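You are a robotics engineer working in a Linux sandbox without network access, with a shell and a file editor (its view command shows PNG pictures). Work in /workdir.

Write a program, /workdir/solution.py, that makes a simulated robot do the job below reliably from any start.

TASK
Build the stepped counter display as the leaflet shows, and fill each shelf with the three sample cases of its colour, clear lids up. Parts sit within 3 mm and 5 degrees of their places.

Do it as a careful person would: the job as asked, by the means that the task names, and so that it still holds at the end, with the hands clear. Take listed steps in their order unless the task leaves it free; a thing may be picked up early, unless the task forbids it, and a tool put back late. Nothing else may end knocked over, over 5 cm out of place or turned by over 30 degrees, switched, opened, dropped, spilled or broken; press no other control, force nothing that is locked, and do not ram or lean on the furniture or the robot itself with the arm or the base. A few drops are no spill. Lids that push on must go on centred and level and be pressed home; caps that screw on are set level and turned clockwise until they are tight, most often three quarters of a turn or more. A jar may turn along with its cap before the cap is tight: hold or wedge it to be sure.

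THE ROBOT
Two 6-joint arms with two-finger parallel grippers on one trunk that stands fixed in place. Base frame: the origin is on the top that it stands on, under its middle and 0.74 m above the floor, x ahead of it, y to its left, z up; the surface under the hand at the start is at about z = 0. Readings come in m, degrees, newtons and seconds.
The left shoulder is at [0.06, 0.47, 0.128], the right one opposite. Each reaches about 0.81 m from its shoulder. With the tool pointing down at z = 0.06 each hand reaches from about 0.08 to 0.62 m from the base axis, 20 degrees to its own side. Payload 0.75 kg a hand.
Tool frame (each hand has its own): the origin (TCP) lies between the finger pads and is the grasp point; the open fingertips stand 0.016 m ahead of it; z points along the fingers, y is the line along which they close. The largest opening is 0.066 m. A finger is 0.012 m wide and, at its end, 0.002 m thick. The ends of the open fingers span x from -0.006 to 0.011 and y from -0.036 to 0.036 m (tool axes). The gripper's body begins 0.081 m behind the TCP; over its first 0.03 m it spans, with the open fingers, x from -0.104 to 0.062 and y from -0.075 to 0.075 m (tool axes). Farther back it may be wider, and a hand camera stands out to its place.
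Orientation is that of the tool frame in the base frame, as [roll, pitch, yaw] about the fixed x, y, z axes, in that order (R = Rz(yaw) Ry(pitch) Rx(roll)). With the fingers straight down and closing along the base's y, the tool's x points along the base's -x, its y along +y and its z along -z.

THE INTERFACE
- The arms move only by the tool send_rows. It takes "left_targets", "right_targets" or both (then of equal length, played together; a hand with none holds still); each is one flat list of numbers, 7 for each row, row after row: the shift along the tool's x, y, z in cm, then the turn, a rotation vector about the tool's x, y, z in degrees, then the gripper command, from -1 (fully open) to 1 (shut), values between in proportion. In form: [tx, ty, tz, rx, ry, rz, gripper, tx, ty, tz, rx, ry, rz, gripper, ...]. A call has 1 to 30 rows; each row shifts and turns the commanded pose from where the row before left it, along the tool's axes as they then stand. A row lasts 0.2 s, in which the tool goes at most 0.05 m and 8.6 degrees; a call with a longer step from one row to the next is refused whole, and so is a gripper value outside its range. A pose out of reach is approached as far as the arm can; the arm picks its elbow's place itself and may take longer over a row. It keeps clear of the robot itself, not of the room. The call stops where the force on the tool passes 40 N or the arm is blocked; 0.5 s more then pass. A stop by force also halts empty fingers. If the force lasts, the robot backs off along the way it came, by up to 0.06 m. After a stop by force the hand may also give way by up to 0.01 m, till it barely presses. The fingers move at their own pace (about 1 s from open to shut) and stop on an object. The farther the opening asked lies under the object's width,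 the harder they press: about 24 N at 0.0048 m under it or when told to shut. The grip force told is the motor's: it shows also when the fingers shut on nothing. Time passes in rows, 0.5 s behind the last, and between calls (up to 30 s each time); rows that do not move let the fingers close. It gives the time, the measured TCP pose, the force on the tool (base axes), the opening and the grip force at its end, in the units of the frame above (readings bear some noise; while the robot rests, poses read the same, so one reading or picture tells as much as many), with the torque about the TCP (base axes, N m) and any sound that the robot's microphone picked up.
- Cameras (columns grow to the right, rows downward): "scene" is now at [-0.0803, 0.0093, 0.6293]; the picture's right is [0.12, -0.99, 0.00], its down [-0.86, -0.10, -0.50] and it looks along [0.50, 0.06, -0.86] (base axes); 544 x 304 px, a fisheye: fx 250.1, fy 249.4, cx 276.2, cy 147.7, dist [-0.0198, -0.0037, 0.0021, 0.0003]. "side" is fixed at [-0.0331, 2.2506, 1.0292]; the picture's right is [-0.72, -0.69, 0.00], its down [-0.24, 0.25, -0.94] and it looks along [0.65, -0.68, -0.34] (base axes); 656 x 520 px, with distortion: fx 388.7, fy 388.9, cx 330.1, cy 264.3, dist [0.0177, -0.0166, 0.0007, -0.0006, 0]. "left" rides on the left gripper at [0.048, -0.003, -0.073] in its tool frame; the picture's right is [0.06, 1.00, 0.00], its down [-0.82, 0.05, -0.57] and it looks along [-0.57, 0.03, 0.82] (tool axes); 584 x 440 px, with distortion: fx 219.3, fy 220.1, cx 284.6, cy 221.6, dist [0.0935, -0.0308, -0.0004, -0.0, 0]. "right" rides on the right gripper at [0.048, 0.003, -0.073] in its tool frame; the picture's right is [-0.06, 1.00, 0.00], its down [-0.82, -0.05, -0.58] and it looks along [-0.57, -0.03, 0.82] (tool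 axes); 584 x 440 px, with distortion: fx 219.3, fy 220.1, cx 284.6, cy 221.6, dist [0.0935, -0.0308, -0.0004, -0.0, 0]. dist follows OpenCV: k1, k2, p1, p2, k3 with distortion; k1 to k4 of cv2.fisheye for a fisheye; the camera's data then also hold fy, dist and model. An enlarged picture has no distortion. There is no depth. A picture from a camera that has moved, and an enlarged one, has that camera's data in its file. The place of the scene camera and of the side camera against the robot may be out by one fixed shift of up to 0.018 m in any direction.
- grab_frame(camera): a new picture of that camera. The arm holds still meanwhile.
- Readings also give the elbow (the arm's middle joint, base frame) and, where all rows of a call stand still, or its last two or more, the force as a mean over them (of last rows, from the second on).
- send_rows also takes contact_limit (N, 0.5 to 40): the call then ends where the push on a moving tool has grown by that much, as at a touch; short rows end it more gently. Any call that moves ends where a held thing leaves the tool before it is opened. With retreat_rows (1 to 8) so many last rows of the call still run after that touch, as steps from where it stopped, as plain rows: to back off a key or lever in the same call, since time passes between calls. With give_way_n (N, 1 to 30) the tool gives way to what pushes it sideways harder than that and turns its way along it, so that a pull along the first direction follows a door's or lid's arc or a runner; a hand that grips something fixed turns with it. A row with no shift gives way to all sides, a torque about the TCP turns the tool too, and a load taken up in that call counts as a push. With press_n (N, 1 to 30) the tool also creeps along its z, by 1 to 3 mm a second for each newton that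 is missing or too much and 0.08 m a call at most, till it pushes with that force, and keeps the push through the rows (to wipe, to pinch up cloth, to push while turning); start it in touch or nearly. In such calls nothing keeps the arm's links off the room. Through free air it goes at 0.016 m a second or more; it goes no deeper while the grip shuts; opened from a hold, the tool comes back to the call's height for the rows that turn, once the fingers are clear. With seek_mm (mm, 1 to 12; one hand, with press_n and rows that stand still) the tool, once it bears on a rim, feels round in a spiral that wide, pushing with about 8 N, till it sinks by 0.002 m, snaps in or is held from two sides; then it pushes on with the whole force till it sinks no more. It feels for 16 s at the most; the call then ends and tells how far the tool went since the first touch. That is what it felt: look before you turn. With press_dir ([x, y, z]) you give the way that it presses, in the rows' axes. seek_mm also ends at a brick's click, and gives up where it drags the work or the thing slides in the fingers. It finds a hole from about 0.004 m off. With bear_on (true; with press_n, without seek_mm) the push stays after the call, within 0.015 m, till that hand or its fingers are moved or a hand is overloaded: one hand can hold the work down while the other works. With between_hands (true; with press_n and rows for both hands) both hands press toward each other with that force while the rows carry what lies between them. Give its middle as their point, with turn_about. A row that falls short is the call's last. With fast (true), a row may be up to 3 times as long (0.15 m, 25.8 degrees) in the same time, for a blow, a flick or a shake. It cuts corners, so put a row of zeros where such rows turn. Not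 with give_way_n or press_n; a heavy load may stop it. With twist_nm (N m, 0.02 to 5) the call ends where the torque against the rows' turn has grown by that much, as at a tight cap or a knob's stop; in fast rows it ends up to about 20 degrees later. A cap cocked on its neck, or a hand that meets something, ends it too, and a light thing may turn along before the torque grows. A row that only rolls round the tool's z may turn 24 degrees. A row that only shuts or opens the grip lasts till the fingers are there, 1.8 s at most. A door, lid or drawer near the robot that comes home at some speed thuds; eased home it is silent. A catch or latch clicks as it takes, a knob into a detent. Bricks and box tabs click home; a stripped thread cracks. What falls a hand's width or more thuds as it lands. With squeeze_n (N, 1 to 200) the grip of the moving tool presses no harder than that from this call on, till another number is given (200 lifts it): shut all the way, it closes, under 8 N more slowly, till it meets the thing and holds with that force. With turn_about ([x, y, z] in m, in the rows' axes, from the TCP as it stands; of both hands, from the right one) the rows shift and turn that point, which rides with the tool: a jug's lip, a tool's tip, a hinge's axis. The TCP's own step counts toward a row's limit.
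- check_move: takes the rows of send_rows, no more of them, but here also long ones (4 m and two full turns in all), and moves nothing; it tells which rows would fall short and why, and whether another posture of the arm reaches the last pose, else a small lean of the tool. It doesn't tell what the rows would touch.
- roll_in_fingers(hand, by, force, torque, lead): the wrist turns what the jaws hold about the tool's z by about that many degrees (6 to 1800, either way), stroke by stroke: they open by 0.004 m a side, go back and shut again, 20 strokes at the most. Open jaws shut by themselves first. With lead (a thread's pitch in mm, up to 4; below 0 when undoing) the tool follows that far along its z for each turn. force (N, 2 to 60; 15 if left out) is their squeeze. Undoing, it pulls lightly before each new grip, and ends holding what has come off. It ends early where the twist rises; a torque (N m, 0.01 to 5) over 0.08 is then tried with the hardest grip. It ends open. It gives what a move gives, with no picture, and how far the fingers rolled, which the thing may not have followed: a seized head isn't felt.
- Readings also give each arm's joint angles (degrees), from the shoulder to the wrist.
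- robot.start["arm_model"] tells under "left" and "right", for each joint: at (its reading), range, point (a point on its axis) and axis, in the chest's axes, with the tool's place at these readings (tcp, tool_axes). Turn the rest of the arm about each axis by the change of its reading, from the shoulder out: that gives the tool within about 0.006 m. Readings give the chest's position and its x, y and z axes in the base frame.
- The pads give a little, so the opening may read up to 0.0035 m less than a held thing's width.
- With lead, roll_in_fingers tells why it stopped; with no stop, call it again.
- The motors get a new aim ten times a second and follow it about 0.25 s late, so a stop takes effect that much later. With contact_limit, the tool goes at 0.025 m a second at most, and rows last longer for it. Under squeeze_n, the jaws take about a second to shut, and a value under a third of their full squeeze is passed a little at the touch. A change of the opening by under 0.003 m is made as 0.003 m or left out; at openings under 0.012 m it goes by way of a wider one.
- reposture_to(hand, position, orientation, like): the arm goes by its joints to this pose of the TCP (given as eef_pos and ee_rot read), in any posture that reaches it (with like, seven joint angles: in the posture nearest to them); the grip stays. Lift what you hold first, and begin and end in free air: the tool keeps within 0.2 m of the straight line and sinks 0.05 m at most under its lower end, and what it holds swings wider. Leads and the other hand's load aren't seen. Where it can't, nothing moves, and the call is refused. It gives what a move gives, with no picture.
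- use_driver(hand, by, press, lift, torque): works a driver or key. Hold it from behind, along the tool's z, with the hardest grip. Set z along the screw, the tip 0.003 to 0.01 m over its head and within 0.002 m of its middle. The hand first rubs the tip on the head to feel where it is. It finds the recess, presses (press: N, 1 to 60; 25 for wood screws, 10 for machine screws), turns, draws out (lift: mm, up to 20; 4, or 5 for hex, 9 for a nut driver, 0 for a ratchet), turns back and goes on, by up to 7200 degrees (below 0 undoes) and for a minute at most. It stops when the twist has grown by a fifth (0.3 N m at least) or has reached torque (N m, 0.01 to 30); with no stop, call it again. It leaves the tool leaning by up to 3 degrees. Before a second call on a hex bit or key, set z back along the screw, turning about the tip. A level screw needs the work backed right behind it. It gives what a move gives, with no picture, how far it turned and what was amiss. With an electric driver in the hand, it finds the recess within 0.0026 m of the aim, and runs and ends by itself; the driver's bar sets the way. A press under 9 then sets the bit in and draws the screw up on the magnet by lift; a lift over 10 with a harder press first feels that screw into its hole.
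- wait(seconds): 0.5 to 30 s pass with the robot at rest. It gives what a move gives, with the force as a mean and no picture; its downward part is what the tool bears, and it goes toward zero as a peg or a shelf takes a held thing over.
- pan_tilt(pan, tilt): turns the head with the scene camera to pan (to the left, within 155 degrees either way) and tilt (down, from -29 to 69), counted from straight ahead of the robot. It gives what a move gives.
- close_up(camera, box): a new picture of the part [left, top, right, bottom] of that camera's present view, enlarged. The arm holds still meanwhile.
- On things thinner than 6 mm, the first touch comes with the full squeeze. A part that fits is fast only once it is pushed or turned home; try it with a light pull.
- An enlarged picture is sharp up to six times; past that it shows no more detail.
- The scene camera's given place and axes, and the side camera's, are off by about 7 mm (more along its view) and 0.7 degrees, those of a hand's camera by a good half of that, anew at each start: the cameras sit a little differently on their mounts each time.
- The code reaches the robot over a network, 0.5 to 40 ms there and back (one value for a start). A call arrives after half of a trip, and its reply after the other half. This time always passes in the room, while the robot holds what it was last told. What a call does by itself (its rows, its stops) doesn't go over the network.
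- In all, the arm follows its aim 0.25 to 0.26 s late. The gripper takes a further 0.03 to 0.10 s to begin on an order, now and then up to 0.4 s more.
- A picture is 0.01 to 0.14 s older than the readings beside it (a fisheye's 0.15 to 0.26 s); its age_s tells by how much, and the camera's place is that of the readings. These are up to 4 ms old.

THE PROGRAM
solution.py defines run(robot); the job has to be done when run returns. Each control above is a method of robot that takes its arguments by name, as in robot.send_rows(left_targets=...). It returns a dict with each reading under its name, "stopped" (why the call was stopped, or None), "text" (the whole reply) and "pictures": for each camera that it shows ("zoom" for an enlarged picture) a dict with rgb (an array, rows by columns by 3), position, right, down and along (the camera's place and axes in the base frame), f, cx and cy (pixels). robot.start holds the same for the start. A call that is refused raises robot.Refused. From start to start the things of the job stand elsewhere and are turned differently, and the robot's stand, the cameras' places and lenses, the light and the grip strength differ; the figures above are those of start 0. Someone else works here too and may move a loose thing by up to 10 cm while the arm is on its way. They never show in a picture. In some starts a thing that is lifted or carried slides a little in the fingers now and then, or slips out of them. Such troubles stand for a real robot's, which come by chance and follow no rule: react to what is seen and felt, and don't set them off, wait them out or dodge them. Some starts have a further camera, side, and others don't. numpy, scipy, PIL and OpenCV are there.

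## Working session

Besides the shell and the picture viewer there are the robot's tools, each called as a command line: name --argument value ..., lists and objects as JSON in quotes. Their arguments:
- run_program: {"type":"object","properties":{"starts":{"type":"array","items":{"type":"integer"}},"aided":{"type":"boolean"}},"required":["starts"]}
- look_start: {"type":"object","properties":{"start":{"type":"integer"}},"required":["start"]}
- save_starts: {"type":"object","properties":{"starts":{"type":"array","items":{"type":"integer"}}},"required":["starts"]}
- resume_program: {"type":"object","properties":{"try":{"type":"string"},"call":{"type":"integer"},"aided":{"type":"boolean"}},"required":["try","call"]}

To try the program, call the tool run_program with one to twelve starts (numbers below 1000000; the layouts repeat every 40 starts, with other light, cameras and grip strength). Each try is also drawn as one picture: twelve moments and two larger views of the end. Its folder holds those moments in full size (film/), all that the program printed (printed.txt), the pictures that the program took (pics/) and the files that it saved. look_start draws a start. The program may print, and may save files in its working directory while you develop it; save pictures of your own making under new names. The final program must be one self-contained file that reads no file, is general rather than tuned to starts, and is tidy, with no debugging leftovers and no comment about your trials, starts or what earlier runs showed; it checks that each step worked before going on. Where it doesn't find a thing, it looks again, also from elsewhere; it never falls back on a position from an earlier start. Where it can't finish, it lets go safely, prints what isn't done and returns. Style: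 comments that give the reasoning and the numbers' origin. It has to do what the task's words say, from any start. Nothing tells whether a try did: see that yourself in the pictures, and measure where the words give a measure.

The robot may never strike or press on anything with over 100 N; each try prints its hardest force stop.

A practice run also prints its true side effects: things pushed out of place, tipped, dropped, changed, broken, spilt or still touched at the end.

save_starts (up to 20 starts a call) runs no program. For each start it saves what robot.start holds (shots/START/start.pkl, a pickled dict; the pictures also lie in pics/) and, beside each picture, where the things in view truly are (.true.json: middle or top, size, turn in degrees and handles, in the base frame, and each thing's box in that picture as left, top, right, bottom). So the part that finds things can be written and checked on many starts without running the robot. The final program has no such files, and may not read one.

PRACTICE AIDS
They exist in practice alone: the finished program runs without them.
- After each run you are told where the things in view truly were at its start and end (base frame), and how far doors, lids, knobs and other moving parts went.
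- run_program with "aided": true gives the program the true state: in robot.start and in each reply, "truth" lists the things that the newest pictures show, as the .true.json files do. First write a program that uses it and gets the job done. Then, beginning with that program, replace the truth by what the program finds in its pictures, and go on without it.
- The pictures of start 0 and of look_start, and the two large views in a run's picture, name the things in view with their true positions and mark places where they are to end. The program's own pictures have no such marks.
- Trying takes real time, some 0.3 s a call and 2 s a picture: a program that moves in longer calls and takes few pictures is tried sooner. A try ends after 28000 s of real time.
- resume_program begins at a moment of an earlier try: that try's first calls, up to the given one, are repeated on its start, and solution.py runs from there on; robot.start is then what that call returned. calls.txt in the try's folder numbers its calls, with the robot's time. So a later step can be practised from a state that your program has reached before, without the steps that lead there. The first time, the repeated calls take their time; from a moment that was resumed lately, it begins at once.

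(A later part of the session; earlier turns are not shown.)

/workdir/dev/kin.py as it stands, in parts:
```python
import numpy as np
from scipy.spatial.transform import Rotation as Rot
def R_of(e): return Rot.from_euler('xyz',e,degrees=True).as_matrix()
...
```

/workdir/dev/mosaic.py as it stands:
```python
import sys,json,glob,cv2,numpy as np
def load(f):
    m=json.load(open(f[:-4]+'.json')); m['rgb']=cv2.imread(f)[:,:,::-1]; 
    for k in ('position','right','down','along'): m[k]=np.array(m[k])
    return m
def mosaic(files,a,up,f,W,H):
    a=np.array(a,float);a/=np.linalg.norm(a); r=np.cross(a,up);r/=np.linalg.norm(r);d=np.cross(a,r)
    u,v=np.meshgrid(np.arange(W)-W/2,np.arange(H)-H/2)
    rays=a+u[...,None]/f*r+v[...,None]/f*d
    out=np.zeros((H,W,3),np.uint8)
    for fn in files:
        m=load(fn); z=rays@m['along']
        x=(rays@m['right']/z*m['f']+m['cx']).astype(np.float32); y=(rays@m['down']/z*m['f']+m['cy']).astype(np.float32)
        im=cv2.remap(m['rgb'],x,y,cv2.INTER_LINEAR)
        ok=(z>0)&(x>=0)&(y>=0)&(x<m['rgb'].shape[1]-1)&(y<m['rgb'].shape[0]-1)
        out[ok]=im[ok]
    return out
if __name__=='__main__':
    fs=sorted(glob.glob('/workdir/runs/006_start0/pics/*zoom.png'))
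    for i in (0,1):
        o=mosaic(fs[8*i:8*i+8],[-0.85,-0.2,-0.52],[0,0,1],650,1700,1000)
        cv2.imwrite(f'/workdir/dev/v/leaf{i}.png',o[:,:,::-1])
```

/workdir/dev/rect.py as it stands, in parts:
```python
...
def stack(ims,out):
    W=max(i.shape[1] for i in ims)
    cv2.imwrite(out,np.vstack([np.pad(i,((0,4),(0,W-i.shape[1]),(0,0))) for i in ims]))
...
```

View /workdir/dev/v/t.png

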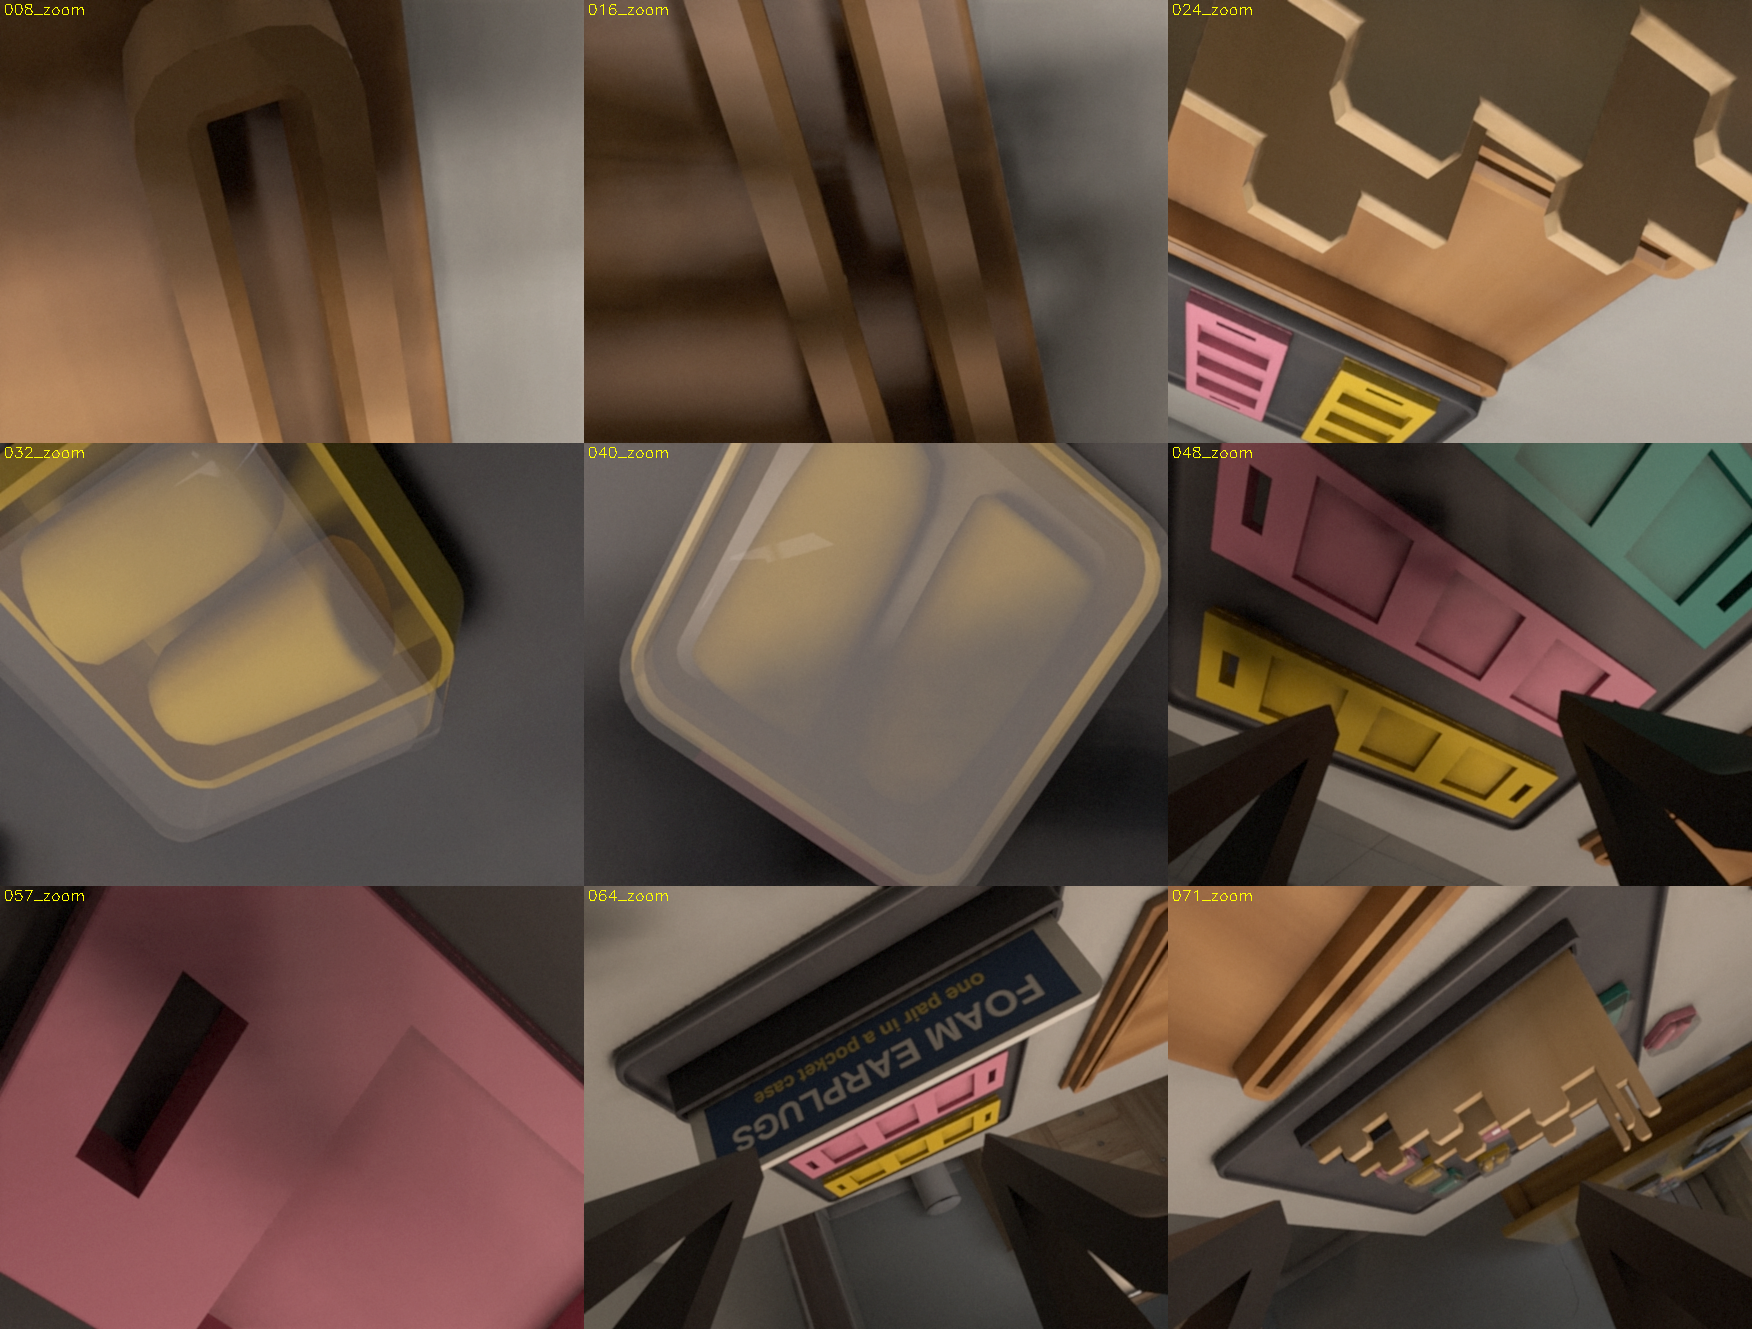

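```bash
mkdir -p /workdir/src; cd /workdir/src; cat > a_geom.py <<'E'
import cv2
import numpy as np
from scipy.spatial.transform import Rotation

MM = 0.001
DEG = np.pi / 180
UP = np.array([0.0, 0.0, 1.0])


# ------------------------------------------------------------------ poses (4 x 4 matrices, metres)

def pose(at=(0, 0, 0), turn=None):
    T = np.eye(4)
    T[:3, 3] = at
    if turn is not None:
        T[:3, :3] = turn
    return T


def rot(axis, degrees):
    c, s = np.cos(degrees * DEG), np.sin(degrees * DEG)
    return np.array({'x': [[1, 0, 0], [0, c, -s], [0, s, c]],
                     'y': [[c, 0, s], [0, 1, 0], [-s, 0, c]],
                     'z': [[c, -s, 0], [s, c, 0], [0, 0, 1]]}[axis], float)


def flat(x, y, z, yaw):
    """The pose of a thing that stands level."""
    return pose((x, y, z), rot('z', yaw))


def inv(T):
    return pose(-T[:3, :3].T @ T[:3, 3], T[:3, :3].T)


def carry(T, points):
    return np.asarray(points, float) @ T[:3, :3].T + T[:3, 3]


def from_step(step):
    return pose(step[:3], Rotation.from_rotvec(step[3:]).as_matrix())


def to_step(T):
    return np.r_[T[:3, 3], Rotation.from_matrix(T[:3, :3]).as_rotvec()]


def shifted(T, by):
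    return pose(T[:3, 3] + by, T[:3, :3])


def yaw_of(T):
    return np.arctan2(T[1, 0], T[0, 0]) / DEG


def tilt_of(T):
    return np.arccos(np.clip(T[2, 2], -1, 1)) / DEG


def wrap(degrees, period=360):
    return (degrees + period / 2) % period - period / 2


def norm(v):
    return np.linalg.norm(v, axis=-1)


def unit(v):
    v = np.asarray(v, float)
    return v / np.maximum(norm(v), 1e-12)[..., None]


def gap(A, B):
    """Distance in mm and angle in degrees between two poses."""
    step = to_step(inv(A) @ B)
    return norm(step[:3]) / MM, norm(step[3:]) / DEG


def spread(xyz_mm, turn_degrees):
    """Standard deviations of a pose along and about its own axes."""
    return np.r_[np.broadcast_to(xyz_mm, 3) * MM, np.broadcast_to(turn_degrees, 3) * DEG] + 1e-7
E
cat > c_vision.py <<'E'
from a_geom import *


# ------------------------------------------------------------------ fitting edge models to pictures

class Shape:
    """The edges that a camera can find on a thing, and convex solids that hide what is behind. Given in mm."""

    def __init__(self):
        self.edges = np.zeros((0, 2, 3))
        self.solids = []

    def line(self, a, b):
        self.edges = np.r_[self.edges, np.array([[a, b]], float) * MM]

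    def loop(self, points):
        for a, b in zip(points, np.roll(points, -1, 0)):
            self.line(a, b)

    def ring(self, half_x, half_y, z, radius=0.0, at=(0, 0)):
        """A level rectangle; a rounded corner is drawn as three chords."""
        points = []
        for k, (sx, sy) in enumerate([(1, 1), (-1, 1), (-1, -1), (1, -1)]):
            for a in (np.array([0, 30, 60, 90]) + 90 * k) * DEG if radius else [0]:
                points.append([at[0] + sx * (half_x - radius) + radius * np.cos(a),
                               at[1] + sy * (half_y - radius) + radius * np.sin(a), z])
        self.loop(points)

    def posts(self, half_x, half_y, low, high, at=(0, 0)):
        for sx in (-1, 1):
            for sy in (-1, 1):
                x, y = at[0] + sx * half_x, at[1] + sy * half_y
                self.line((x, y, low), (x, y, high))

    def box(self, xs, ys, zs):
        self.hull([(x, y, z) for x in xs for y in ys for z in zs])

    def hull(self, points):
        points = np.array(points, float) * MM
        planes = np.unique(ConvexHull(points).equations.round(7), axis=0)
        self.solids.append((planes, points))


class Body:
    """A thing, a hand or a camera: its pose on its parent (None: in the base frame), and its shape."""

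    def __init__(self, name, shape=None, local=None, parent=None):
        self.name, self.shape, self.parent = name, shape, parent
        self.local = np.eye(4) if local is None else local

    @property
    def T(self):
        return self.local if self.parent is None else self.parent.T @ self.local

    def put(self, T, parent=None):
        self.parent = parent
        self.local = T if parent is None else inv(parent.T) @ T

    def rides_on(self, other):
        return self is other or (self.parent is not None and self.parent.rides_on(other))


class View:
    """A picture without distortion, and the camera that took it (x right, y down, z along)."""

    def __init__(self, picture, camera):
        self.camera = camera
        self.rgb = picture['rgb']
        self.f, self.centre = picture['f'], np.array([picture['cx'], picture['cy']])
        self.size = np.array(self.rgb.shape[1::-1])
        # In the logarithm a shadow changes no edge's contrast; the 20 keeps the grain of dark places down.
        self.log = np.log(self.rgb.astype(np.float32) + 20)
        self.maps = None

    def project(self, points):
        local = carry(inv(self.camera.T), points)
        return local[..., :2] / np.maximum(local[..., 2:], 1e-4) * self.f + self.centre

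    def rays(self, pixels):
        xy = (np.asarray(pixels, float) - self.centre) / self.f
        return np.concatenate([xy, np.ones_like(xy[..., :1])], -1) @ self.camera.T[:3, :3].T

    def sample(self, image, pixels):
        pixels = pixels.astype(np.float32)
        return cv2.remap(image, pixels[..., 0], pixels[..., 1], cv2.INTER_LINEAR, borderMode=cv2.BORDER_REPLICATE)

    def edge_maps(self):
        """For 12 directions, at half size: how clearly (0 to 1) an edge of that direction passes near each pixel."""
        if self.maps is None:
            soft = cv2.GaussianBlur(self.log, (0, 0), 1.3)
            gx, gy = cv2.Sobel(soft, -1, 1, 0) / 8, cv2.Sobel(soft, -1, 0, 1) / 8
            a, b = (cv2.GaussianBlur(m.sum(2), (0, 0), 1.2) for m in (gx * gx - gy * gy, 2 * gx * gy))
            size, angle = np.hypot(a, b) ** 0.5, np.arctan2(b, a)
            size /= size + 0.02 + cv2.GaussianBlur(size, (0, 0), 6)
            self.maps = [cv2.GaussianBlur((size * np.exp(8 * (np.cos(angle - k * np.pi / 6) - 1))).astype(np.float32),
                                          (0, 0), 1.5)[::2, ::2] for k in range(12)]
        return self.maps


def hidden(points, eye, bodies, margin=0.0):
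    """Which of the points one of the bodies hides from the eye."""
    blocked = np.zeros(len(points), bool)
    for body in bodies:
        back = inv(body.T)
        start = carry(back, points)
        way = carry(back, eye) - start
        for planes, _ in body.shape.solids:
            # The solids count as 0.15 mm smaller, so that none hides its own edges.
            outside = start @ planes[:, :3].T + planes[:, 3] + 0.15 * MM - margin
            rate = way @ planes[:, :3].T
            cross = -outside / np.where(np.abs(rate) < 1e-9, 1e-9, rate)
            enter = np.where(rate <= -1e-9, cross, 0).max(1).clip(0)
            leave = np.where(rate > -1e-9, cross, 1).min(1)
            blocked |= enter < leave
    return blocked


class Pieces:
    """The short pieces of one body's edges that a view should show."""
    LENGTH = 16  # pixels

    def __init__(self, view, body, blockers, border=4):
        self.view, self.body = view, body
        eye = view.camera.T
        ends = carry(body.T, body.shape.edges)
        along = np.linspace(0, 1, 9)[:, None]
        probes = ends[:, None, 0] * (1 - along) + ends[:, None, 1] * along
        depth = carry(inv(eye), probes)[..., 2].clip(0.04).min(1)
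        count = np.ceil(norm(ends[:, 1] - ends[:, 0]) * view.f / depth / self.LENGTH).astype(int).clip(1, 60)
        self.edge = np.repeat(np.arange(len(count)), count)
        self.part = np.concatenate([(np.arange(n) + 0.5) / n for n in count])
        self.share = 1 / count[self.edge]
        self.place(body.shape.edges)
        points, reach = carry(body.T, self.points), self.half @ body.T[:3, :3].T
        pixels = view.project(points)
        keep = (carry(inv(eye), points)[:, 2] > 0.02) & (pixels > border).all(1) & (pixels < view.size - border).all(1)
        keep &= norm(view.project(points + reach) - pixels) > 1.5
        for side in (-0.7, 0.7):
            keep[keep] = ~hidden((points + side * reach)[keep], eye[:3, 3], blockers)
        self.edge, self.part, self.share = self.edge[keep], self.part[keep], self.share[keep]
        self.place(body.shape.edges)

    def place(self, edges):
        a, b = edges[self.edge, 0], edges[self.edge, 1]
        self.points, self.half = a + (b - a) * self.part[:, None], (b - a) * self.share[:, None] / 2

    def pixels(self):
        return self.view.project(carry(self.body.T, self.points))

    def aim(self):
        self.origin = self.pixels()
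        self.reach = self.view.project(carry(self.body.T, self.points + self.half)) - self.origin
        self.normal = unit(self.reach)[:, ::-1] * [1, -1]

    def scan(self, width):
        """Finds the steps of colour across each piece, to a fraction of a pixel."""
        self.aim()
        across = np.arange(-width - 4, width + 5)
        line = self.origin[:, None] + self.normal[:, None] * across[:, None]
        profile = np.mean([self.view.sample(self.view.log, line + t * self.reach[:, None])
                           for t in np.linspace(-0.8, 0.8, 9)], 0)
        step = norm(gaussian_filter1d(profile, 1.0, axis=1, order=1))
        before, here, after = step[:, 2:-4], step[:, 3:-3], step[:, 4:-2]
        self.offsets = across[3:-3] + 0.5 * (before - after) / np.minimum(before - 2 * here + after, -1e-9)
        # A crisp edge stands out from its flanks; the soft edge of a shadow does not.
        crisp = here - 0.5 * np.minimum(step[:, :-6], step[:, 6:])
        peak = (here >= before) & (here > after)
        self.clarity = np.where(peak, crisp ** 2 / (crisp ** 2 + 0.014 ** 2), 0)
        self.offsets = np.where(peak, self.offsets, 1e3)
        self.length = np.minimum(2 * norm(self.reach) / self.LENGTH, 1)

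    def match(self, tolerance):
        """For each piece the way to the likeliest step, and how much that counts."""
        miss = self.offsets - ((self.pixels() - self.origin) * self.normal).sum(1)[:, None]
        merit = self.clarity * np.exp(-0.5 * (miss / tolerance) ** 2)
        best = (np.arange(len(miss)), merit.argmax(1))
        return np.where(merit[best] > 1e-4, miss[best], 0), merit[best] * self.length

    def slopes(self, free):
        """How the pieces move in the picture with each free pose: pieces x 2 x (6 for each pose)."""
        eye = self.view.camera.T
        points = carry(self.body.T, self.points)
        x, y, z = carry(inv(eye), points).T
        lens = np.stack([np.c_[1 / z, 0 * z, -x / z ** 2], np.c_[0 * z, 1 / z, -y / z ** 2]], 1) * self.view.f
        lens = lens @ eye[:3, :3].T
        slopes = np.zeros((len(points), 2, 6 * len(free)))
        for k, node in enumerate(free):
            sign = self.body.rides_on(node) - self.view.camera.rides_on(node)
            if sign:
                shift = sign * lens @ node.T[:3, :3]
                slopes[..., 6 * k:6 * k + 3] = shift
                slopes[..., 6 * k + 3:6 * k + 6] = np.cross(carry(inv(node.T), points)[:, None], shift)
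        return slopes


class Fit:
    """Moves the free bodies till the edges of the given ones lie on the edges in the views.

    sights: (view, bodies) pairs. free: {body: spread of its pose as it is believed now}.
    """
    NOISE = 1.0  # pixels; more than the grain gives, as the errors along an edge are not independent

    def __init__(self, sights, free, blockers):
        self.sights, self.free, self.blockers = sights, list(free), blockers
        self.believed = self.state()
        self.weight = np.concatenate([free[node] for node in self.free]) ** -2.0
        self.pieces, self.covariance = [], np.diag(1 / self.weight)

    def state(self):
        return [node.local for node in self.free]

    def restore(self, state):
        for node, local in zip(self.free, state):
            node.local = local

    def drift(self):
        return np.concatenate([to_step(inv(a) @ b) for a, b in zip(self.believed, self.state())])

    def cut(self, sights, border=4):
        pieces = [Pieces(view, body, self.blockers, border) for view, bodies in sights for body in bodies]
        return [p for p in pieces if len(p.points)]

    def solve(self, rows, misses, weights):
        normal = np.diag(self.weight)
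        pull = -self.weight * self.drift()
        for row, miss, weight in zip(rows, misses, weights):
            normal += (row.T * weight) @ row
            pull += (row.T * weight) @ miss
        self.covariance = np.linalg.inv(normal)
        step = (self.covariance @ pull).reshape(-1, 6)
        self.restore([local @ from_step(s) for local, s in zip(self.state(), step)])

    def refine(self, stages=((8, 3.5), (5, 1.8), (3, 1.0)), sights=None):
        for width, tolerance in stages:
            self.pieces = self.cut(sights or self.sights)
            for p in self.pieces:
                p.scan(width)
            rows = [np.einsum('ni,nij->nj', p.normal, p.slopes(self.free)) for p in self.pieces]
            for _ in range(5):
                found = [p.match(tolerance) for p in self.pieces]
                self.solve(rows, [m for m, _ in found], [w / (self.NOISE * tolerance) ** 2 for _, w in found])
        return self

    def tally(self, body=None):
        """How much edge was found where it should be, and how much should be there (in pieces)."""
        pieces = [p for p in self.pieces if body is None or p.body is body]
        return sum(p.match(1.0)[1].sum() for p in pieces), sum(p.length.sum() for p in pieces)

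    def quality(self, body=None):
        found, expected = self.tally(body)
        return found / (expected + 3)

    def search(self, view, bodies, radius, turns=(0,), keep=4):
        """For a first guess that is up to radius pixels off: slides the edges over the picture, refines
        the best few matches and keeps the one that shows the most edge."""
        pieces = self.cut([(view, bodies)], border=-radius // 2)
        if not pieces:
            return self
        for p in pieces:
            p.aim()
        pixels, normals, reach = (np.concatenate([getattr(p, a) for p in pieces]) for a in ('origin', 'normal', 'reach'))
        middle, r = pixels.mean(0), int(radius) // 2
        maps = [np.pad(m, 2 * r + 60) for m in view.edge_maps()]
        guesses = []
        for turn in turns:
            spin = rot('z', turn)[:2, :2]
            moved = (pixels - middle) @ spin.T + middle
            kinds = np.round((np.arctan2(normals[:, 1], normals[:, 0]) / DEG + turn) / 15).astype(int) % 12
            score = np.zeros((2 * r + 1, 2 * r + 1), np.float32)
            for (u, v), kind, length in zip(np.round(moved / 2).astype(int) + r + 60, kinds, norm(reach).clip(0, 8)):
                score += maps[kind][v:v + 2 * r + 1, u:u + 2 * r + 1] * length
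            for v, u in zip(*np.nonzero(score == cv2.dilate(score, np.ones((5, 5))))):
                guesses.append((score[v, u], moved + 2 * np.array([u - r, v - r])))
        start, results, tried = self.state(), [], []
        for _, target in sorted(guesses, key=lambda g: -g[0]):
            if any(norm(target - other).mean() < 4 for other in tried):
                continue
            tried.append(target)
            self.restore(start)
            for _ in range(3):
                rows = np.concatenate([p.slopes(self.free) for p in pieces]).reshape(2 * len(target), -1)
                miss = target - np.concatenate([p.pixels() for p in pieces])
                self.solve([rows], [miss.ravel()], [np.full(miss.size, 2.0 / len(target))])
            self.refine(((12, 5.0), (8, 3.0), (4, 1.3)), [(view, bodies)])
            found, expected = self.tally()
            results.append((found - 0.2 * expected - 0.5 * (self.weight * self.drift() ** 2).sum(), self.state()))
            if len(tried) == keep:
                break
        self.restore(max(results, key=lambda result: result[0])[1])
        return self
E
sed -i 's/^from scipy.spatial.transform import Rotation/from scipy.ndimage import gaussian_filter1d\nfrom scipy.spatial import ConvexHull\nfrom scipy.spatial.transform import Rotation/' a_geom.py
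cat > ../dev/pshapes.py <<'E'
import sys; sys.path.insert(0,'/workdir/src')
from c_vision import *
P0=dict(base=8,gy=88,rx=92,ry=9,rr=6,gx=86.5,gw=3.5,fun=1.8,funz=18,top=21,px=96,py=103,
 sx=24,sy=100,sh=10,slx=9.5,sly=3.6,slc=88,pk=18.2,pky=18.2,pkc=54,pkz=5,
 t0=20,t1=44,t2=68,r0=34,r1=-18,r2=-70,c0=60,c1=8,c2=-44,tw=9,th=10,tc=2,tcz=2.5,ft=102,fb=82,fc=-78,fw=2.4,fch=1.2,cl=86,ct=3,
 ch=17.5,cr=4,cb=7,cwall=1.2,ctop=18,
 hy=100,hz=75,hr=6,hx=2,by=93,bz0=22,bz1=70)
def plinth(p):
    s=Shape(); p=type('P',(),p)
    s.ring(p.px,p.py,0); s.ring(p.px,p.py,p.base); s.posts(p.px,p.py,0,p.base); s.box((-p.px,p.px),(-p.py,p.py),(0,p.base))
    for y in (-p.gy,p.gy):
        s.ring(p.rx,p.ry,p.base,p.rr,(0,y)); s.ring(p.rx,p.ry,p.top,p.rr,(0,y))
        s.ring(p.gx+p.fun,p.gw+p.fun,p.top,0,(0,y)); s.ring(p.gx,p.gw,p.funz,0,(0,y))
        for k in (-1,1):
            s.hull([(x,y+k*w,z) for x in (-88,88) for w,z in [(p.gw,p.base),(p.gw,p.funz),(p.gw+p.fun,p.top),(p.ry,p.top),(p.ry,p.base)]])
            s.hull([(k*x,y+w*m,z) for m in (-1,1) for x,w in [(p.gx+p.fun,p.ry-0.6),(p.rx,p.ry-p.rr+1)] for z in (p.base,p.top)])
    return s
def shelf(p):
    s=Shape(); p=type('P',(),p)
    s.ring(p.sx,p.sy,0); s.ring(p.sx,p.sy,p.sh); s.posts(p.sx,p.sy,0,p.sh)
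    for y in (-p.slc,p.slc): s.ring(p.slx,p.sly,p.sh,0,(0,y))
    for y in (-p.pkc,0,p.pkc): s.ring(p.pk,p.pky,p.sh,0,(0,y)); s.ring(p.pk,p.pky,p.pkz,0,(0,y))
    s.box((-p.sx,p.sx),(-p.sy,p.sy),(0,p.pkz))
    for k in (-1,1):
        s.box((k*p.pk,k*p.sx),(-p.sy,p.sy),(0,p.sh))
        s.box((-p.sx,p.sx),(k*p.pky,k*(p.pkc-p.pky)),(0,p.sh)); s.box((-p.sx,p.sx),(k*(p.pkc+p.pky),k*p.sy),(0,p.sh))
    return s
def cheek(p):
    s=Shape(); p=type('P',(),p)
    o=[(-p.cl,0),(p.cl,0)]
    for front,back,c,t in [(p.cl,p.r0,p.c0,p.t0),(p.r0,p.r1,p.c1,p.t1),(p.r1,p.r2,p.c2,p.t2)]:
        tab=[(c+p.tw,t),(c+p.tw,t+p.th-p.tcz),(c+p.tw-p.tc,t+p.th),(c-p.tw+p.tc,t+p.th),(c-p.tw,t+p.th-p.tcz),(c-p.tw,t)]
        o+=[(front,t)]+tab+[(back,t)]
        s.box((-p.cl,front),(-p.ct,p.ct),(0,t)); s.hull([(x,y,z) for x,z in tab for y in (-p.ct,p.ct)])
    a=[(p.r2,p.ft),(p.fc+p.fw+p.fch,p.ft),(p.fc+p.fw,p.ft-3),(p.fc+p.fw,p.fb)]
    b=[(p.fc-p.fw,p.fb),(p.fc-p.fw,p.ft-3),(p.fc-p.fw-p.fch,p.ft),(-p.cl,p.ft)]
    o+=a+b
    s.box((-p.cl,p.r2),(-p.ct,p.ct),(0,p.fb))
    for q in (a+[(p.r2,p.fb)],b+[(-p.cl,p.fb)]): s.hull([(x,y,z) for x,z in q for y in (-p.ct,p.ct)])
    for y in (-p.ct,p.ct): s.loop([(x,y,z) for x,z in o])
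    for x,z in o: s.line((x,-p.ct,z),(x,p.ct,z))
    return s
def case(p):
    s=Shape(); p=type('P',(),p)
    s.ring(p.ch,p.ch,0,p.cr); s.ring(p.ch,p.ch,p.cb,p.cr); s.ring(p.ch-p.cwall,p.ch-p.cwall,p.cb,p.cr-p.cwall); s.ring(p.ch,p.ch,p.ctop,p.cr)
    c=p.ch-p.cr*0.7
    s.hull([(a*x,b*y,z) for a in (-1,1) for b in (-1,1) for x,y in ((p.ch,c),(c,p.ch)) for z in (0,p.cb)])
    return s
def header(p):
    s=Shape(); p=type('P',(),p)
    r=Shape(); r.ring(p.hy,p.hz/2,0,p.hr,(0,p.hz/2)); o=r.edges[:,0,:2]/MM
    for x in (-p.hx,p.hx):
        s.loop([(x,y,z) for y,z in o]); s.loop([(x,-p.by,p.bz0),(x,p.by,p.bz0),(x,p.by,p.bz1),(x,-p.by,p.bz1)])
    s.hull([(x,y,z) for y,z in o[[0,3,4,7,8,11,12,15]] for x in (-p.hx,p.hx)])
    return s
def holder(hx,hy,h):
    s=Shape(); s.box((-hx,hx),(-hy,hy),(0,h)); return s
E
cat > ../dev/dv.py <<'E'
import sys,glob,json; sys.path.insert(0,'/workdir/src')
from c_vision import *
from mosaic import load
np.set_printoptions(precision=2,suppress=True,linewidth=160)
def rpic(run,n,start=None): return load(glob.glob(f'/workdir/runs/{run:03d}_start{"*" if start is None else start}/pics/{n:03d}_*.png')[0])
def cam_T(m):
    R=np.c_[m['right'],m['down'],m['along']]; u,_,v=np.linalg.svd(R); return pose(m['position'],u@v)
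def draw(view,pieces,label='',gain=1.3):
    im=np.ascontiguousarray(np.clip((view.rgb/255.)**(1/gain)*255,0,255).astype(np.uint8)[:,:,::-1])
    for p in pieces:
        if p.view is not view: continue
        w=p.match(1.0)[1]/np.maximum(p.length,1e-3) if hasattr(p,'offsets') else np.ones(len(p.points))
        a=view.project(carry(p.body.T,p.points-0.6*p.half));b=view.project(carry(p.body.T,p.points+0.6*p.half))
        for x,y,k in zip(a,b,w): cv2.line(im,tuple((x*16).astype(int)),tuple((y*16).astype(int)),(0,255,0) if k>0.35 else (0,0,255),1,cv2.LINE_AA,4)
    cv2.putText(im,label,(3,14),0,0.5,(0,255,255),1)
    return im
def sheet(ims,cols=3,out='/workdir/dev/v/t.png',scale=1):
    H=max(i.shape[0] for i in ims);W=max(i.shape[1] for i in ims); rows=(len(ims)+cols-1)//cols
    S=np.zeros((rows*H,cols*W,3),np.uint8)
    for k,i in enumerate(ims): S[k//cols*H:k//cols*H+i.shape[0],k%cols*W:k%cols*W+i.shape[1]]=i
    if scale!=1: S=cv2.resize(S,None,fx=scale,fy=scale,interpolation=cv2.INTER_AREA)
    cv2.imwrite(out,S)
E
cat > ../dev/t3.py <<'E'
from dv import *
from pshapes import *
import time,pickle
B=dict(plinth=Body('plinth',plinth(P0),flat(0.52,0.017,0,10)),c1=Body('cheek',cheek(P0),flat(0.53,0.187,0.004,0)),c2=Body('cheek',cheek(P0),flat(0.53,0.235,0.004,0)),
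 pink=Body('shelf',shelf(P0),flat(0.562,-0.266,0.004,12)),teal=Body('shelf',shelf(P0),flat(0.49,-0.282,0.004,12)),yellow=Body('shelf',shelf(P0),flat(0.635,-0.251,0.004,12)),
 header=Body('header',header(P0),flat(0.429,-0.294,0.004,12)),case=Body('case',case(P0),flat(0.469,0.39,0.004,44)),case2=Body('case',case(P0),flat(0.53,0.345,0.004,83)))
H=[Body('h',holder(90,7,12),B['c1'].T),Body('h',holder(90,7,12),B['c2'].T),Body('h',holder(6,104,25),B['header'].T)]
blk=list(B.values())+H
S=[(7,7,['plinth']),(7,8,['pink','teal','yellow','header']),(7,16,['plinth']),(10,7,['plinth']),(10,15,['plinth']),(7,39,['c1','c2']),(7,11,['c1','c2']),(10,23,['c1','c2']),(10,72,['c1','c2']),
 (10,48,['pink','teal','yellow']),(10,49,['pink']),(10,56,['pink']),(7,35,['header','pink']),(7,32,['header','teal']),(10,31,['case']),(10,39,['case']),(7,23,['case2']),(7,19,['c1','c2'])]
if __name__=='__main__':
  ims=[];out={}
  for run,n,names in S:
    m=rpic(run,n); T0=cam_T(m); cam=Body('cam',None,T0); v=View(m,cam); bs=[B[k] for k in names]
    t=time.time()
    F=Fit([(v,bs)],{cam:spread(8,3)},blk).search(v,bs,int(m['f']*0.14) if m['f']<1000 else 40,(-3,0,3)).refine()
    s=to_step(inv(T0)@cam.T)
    print(run,n,names,round(m['f']),'q %.2f'%F.quality(),(cam.T[:3,3]-T0[:3,3])/MM,T0[:3,:3]@s[3:]/DEG,'%.1fs'%(time.time()-t))
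    ims.append(draw(v,F.pieces,f'{run} {n}')); out[run,n]=cam.T
  pickle.dump(out,open('cams.pkl','wb'))
  sheet(ims,5,scale=0.62)
E
cd ../dev; python3 t3.py
```

```text
7 7 ['plinth'] 1012 q 0.79 [  5.89  -8.67 -13.5 ] [-0.18 -0.12  0.25] 0.3s
7 8 ['pink', 'teal', 'yellow', 'header'] 897 q 0.91 [  4.52  -8.2  -11.67] [-0.11 -0.12  0.14] 0.5s
7 16 ['plinth'] 442 q 0.57 [-3.16 16.9  -7.85] [-5.35  1.2  -0.74] 0.3s
10 7 ['plinth'] 571 q 0.63 [11.95  5.63 -0.21] [-0.42  5.09  0.61] 0.3s
10 15 ['plinth'] 404 q 0.58 [ 9.88  0.53 -6.37] [ 1.56  4.23 -0.46] 0.3s
7 39 ['c1', 'c2'] 653 q 0.59 [-0.65  0.91  2.24] [-1.95 -2.3   2.29] 0.3s
7 11 ['c1', 'c2'] 570 q 0.67 [10.57  4.55  4.45] [-2.63 -0.25  0.86] 0.3s
10 23 ['c1', 'c2'] 442 q 0.43 [ 6.97  9.05 13.99] [-1.73 -1.12  1.55] 0.3s
10 72 ['c1', 'c2'] 764 q 0.56 [-2.86  1.01 -0.37] [-1.4  -2.6   2.27] 0.3s
10 48 ['pink', 'teal', 'yellow'] 338 q 0.76 [-3.36  2.96  0.05] [-1.67 -1.75  4.41] 0.4s
10 49 ['pink'] 653 q 0.84 [-2.67  3.32  0.9 ] [-1.8  -1.38  4.48] 0.2s
10 56 ['pink'] 442 q 0.78 [-2.12  2.07  0.26] [-1.83 -1.54  4.4 ] 0.2s
7 35 ['header', 'pink'] 442 q 0.82 [-1.62  2.02  1.69] [-2.51 -1.44  4.74] 0.3s
7 32 ['header', 'teal'] 404 q 0.81 [0.7  1.73 0.99] [-0.06 -0.59  3.46] 0.3s
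10 31 ['case'] 654 q 0.46 [ 3.49  1.64 10.18] [1.75 1.38 2.89] 0.2s
10 39 ['case'] 653 q 0.55 [-2.18  2.92  4.54] [-2.1  -3.17 -0.1 ] 0.2s
7 23 ['case2'] 506 q 0.62 [-6.42 -5.05  3.75] [-0.3  -3.09 -0.5 ] 0.1s
7 19 ['c1', 'c2'] 652 q 0.46 [3.93 2.44 0.01] [-0.92  0.32 -0.45] 0.3s
```

View /workdir/dev/v/t.png

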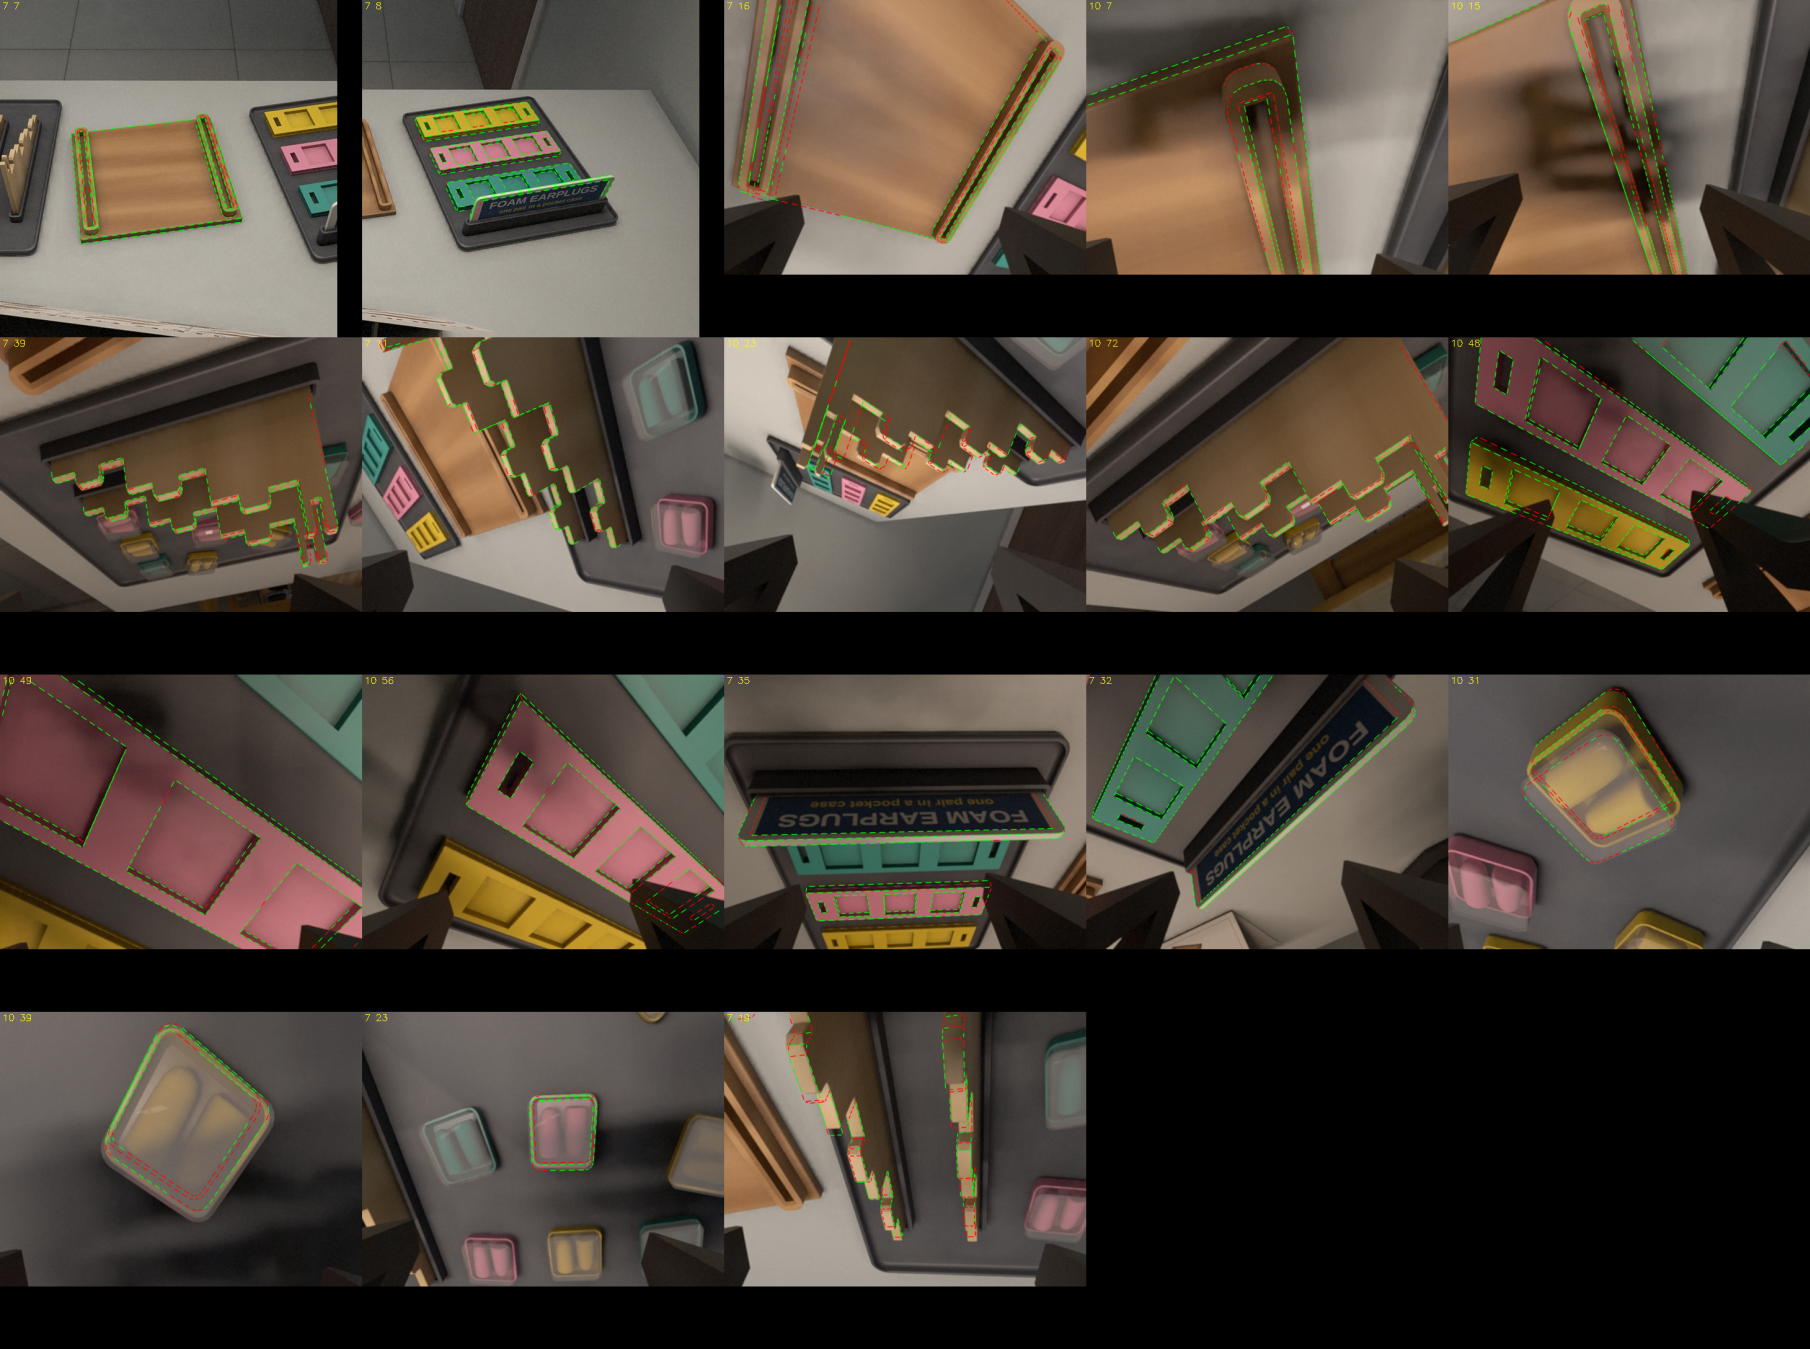

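```bash
cd /workdir/dev; cat > calib.py <<'E'
from t3 import *
import pshapes
cams=pickle.load(open('cams.pkl','rb'))
def calib(kind,names,pics,P,freeb=(),fscale=False,rounds=((14,6),(10,4),(8,3),(6,2),(4,1.3),(3,1),(3,1),(3,1))):
    views=[];free={}
    for run,n,bn,*r in pics:
        m=rpic(run,n)
        cam=views[-1][0].camera if r else Body('cam',None,cams.get((run,n),cam_T(m)))
        v=View(m,cam); v.f0=v.f; views.append((v,[B[k] for k in bn])); free[cam]=spread(30,10)
    for k in freeb: free[B[k]]=spread((2,2,0),(0,0,1))
    F=Fit(views,free,blk); mk=getattr(pshapes,kind); p0=np.array([P[k] for k in names],float)
    for width,tol in rounds:
      for rep in range(2):
        for b in B.values():
            if b.name==kind: b.shape=mk(P)
        F.pieces=F.cut(views)
        for p in F.pieces: p.scan(width)
        dE=[(mk({**P,k:P[k]+0.01}).edges) for k in names]
        n=6*len(F.free); N=np.zeros((n+len(names)+1,)*2); g=np.zeros(len(N))
        N[:n,:n]=np.diag(F.weight); g[:n]=-F.weight*F.drift()
        cur=np.array([P[k] for k in names]); N[n:-1,n:-1]=np.eye(len(names))/9; g[n:-1]=-(cur-p0)/9; N[-1,-1]=1e2 if fscale else 1e14
        for p in F.pieces:
            J=np.einsum('ni,nij->nj',p.normal,p.slopes(F.free)); px=p.pixels(); cols=[]
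            for E in dE:
                if p.body.name==kind:
                    p.place(E); cols.append(((p.pixels()-px)*p.normal).sum(1)/0.01); p.place(p.body.shape.edges)
                else: cols.append(0*px[:,0])
            J=np.c_[J,np.array(cols).T,((px-p.view.centre)*p.normal).sum(1)]
            m,w=p.match(tol); N+=(J.T*w)@J; g+=(J.T*w)@m
        C=np.linalg.inv(N); d=C@g
        F.restore([l@from_step(s) for l,s in zip(F.state(),d[:n].reshape(-1,6))])
        for k,x in zip(names,d[n:]): P[k]+=x
        for v,_ in views: v.f*=1+d[-1]
    print(kind,' '.join('%s=%.2f(%.2f)'%(k,P[k],np.sqrt(C[n+i,n+i])) for i,k in enumerate(names)),'f',views[0][0].f/views[0][0].f0,'q',F.quality())
    F.refine(((3,1),))
    return [draw(v,F.pieces) for v,_ in views]
if __name__=='__main__':
    P=dict(P0); ims=[]
    ims+=calib('plinth','base gy rx ry rr gx gw fun funz top'.split(),[(7,16,['plinth']),(10,7,['plinth']),(10,8,['plinth'],1),(10,15,['plinth']),(10,16,['plinth'],1),(7,7,['plinth'])],P)[:3]
    calib('shelf','sx sh slx sly slc pk pky pkc pkz'.split(),[(10,48,['pink']),(10,49,['pink'],1),(10,56,['pink']),(10,57,['pink'],1),(7,32,['teal'])],P,fscale=True)
    calib('shelf','sx sh slx sly slc pk pky pkc pkz'.split(),[(10,48,['pink']),(10,49,['pink'],1),(10,56,['pink']),(10,57,['pink'],1),(7,32,['teal'])],P)
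    cc=['c1','c2']
    ims+=calib('cheek','t0 t1 t2 r0 r1 r2 c0 c1 c2 tw th tc tcz fb fc fw fch ct ft'.split(),[(7,39,cc),(7,11,cc),(7,12,cc,1),(10,72,cc),(7,19,cc)],P,['c2'])[:3]
    calib('header','hr hx by bz0 bz1'.split(),[(7,35,['header','pink']),(7,32,['header','teal']),(7,8,['pink','teal','yellow','header'])],P,['header'])
    ims+=calib('case','cr cb cwall'.split(),[(10,31,['case']),(10,32,['case'],1),(10,39,['case']),(10,40,['case'],1),(7,23,['case2']),(7,24,['case2'],1)],P)[::2]
    sheet(ims,3)
E
python3 calib.py
```

```text
plinth base=7.39(0.19) gy=88.00(0.06) rx=92.24(0.06) ry=9.40(0.05) rr=6.48(0.08) gx=86.42(0.08) gw=3.16(0.02) fun=1.93(0.02) funz=17.74(0.29) top=20.06(0.29) f 0.9999999999958556 q 0.7589488215114618
shelf sx=24.01(0.03) sh=9.35(0.19) slx=9.52(0.03) sly=3.52(0.02) slc=87.97(0.03) pk=18.14(0.03) pky=18.07(0.02) pkc=54.03(0.03) pkz=3.85(0.19) f 0.9990472447084804 q 0.8886935432786173
shelf sx=24.01(0.03) sh=9.34(0.18) slx=9.52(0.03) sly=3.52(0.02) slc=87.96(0.03) pk=18.14(0.03) pky=18.07(0.02) pkc=54.03(0.03) pkz=3.84(0.19) f 0.9999999999793611 q 0.8896763205542132
cheek t0=22.72(1.34) t1=44.79(1.34) t2=66.86(1.34) r0=33.93(0.10) r1=-17.97(0.10) r2=-70.32(0.09) c0=60.34(0.11) c1=7.97(0.09) c2=-43.82(0.10) tw=8.86(0.04) th=9.96(0.04) tc=1.60(0.07) tcz=3.66(0.16) fb=80.80(1.35) fc=-77.17(0.11) fw=2.57(0.08) fch=1.19(0.27) ct=3.16(0.02) ft=100.97(1.34) f 1.0000000000681164 q 0.7954820380810911
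header hr=7.45(0.42) hx=2.13(0.04) by=90.13(0.12) bz0=22.00(3.00) bz1=70.61(0.11) f 0.9999999999908301 q 0.9197228750159399
case cr=3.13(0.07) cb=8.03(0.04) cwall=1.20(0.01) f 1.0000000000597717 q 0.5092726381592309
```

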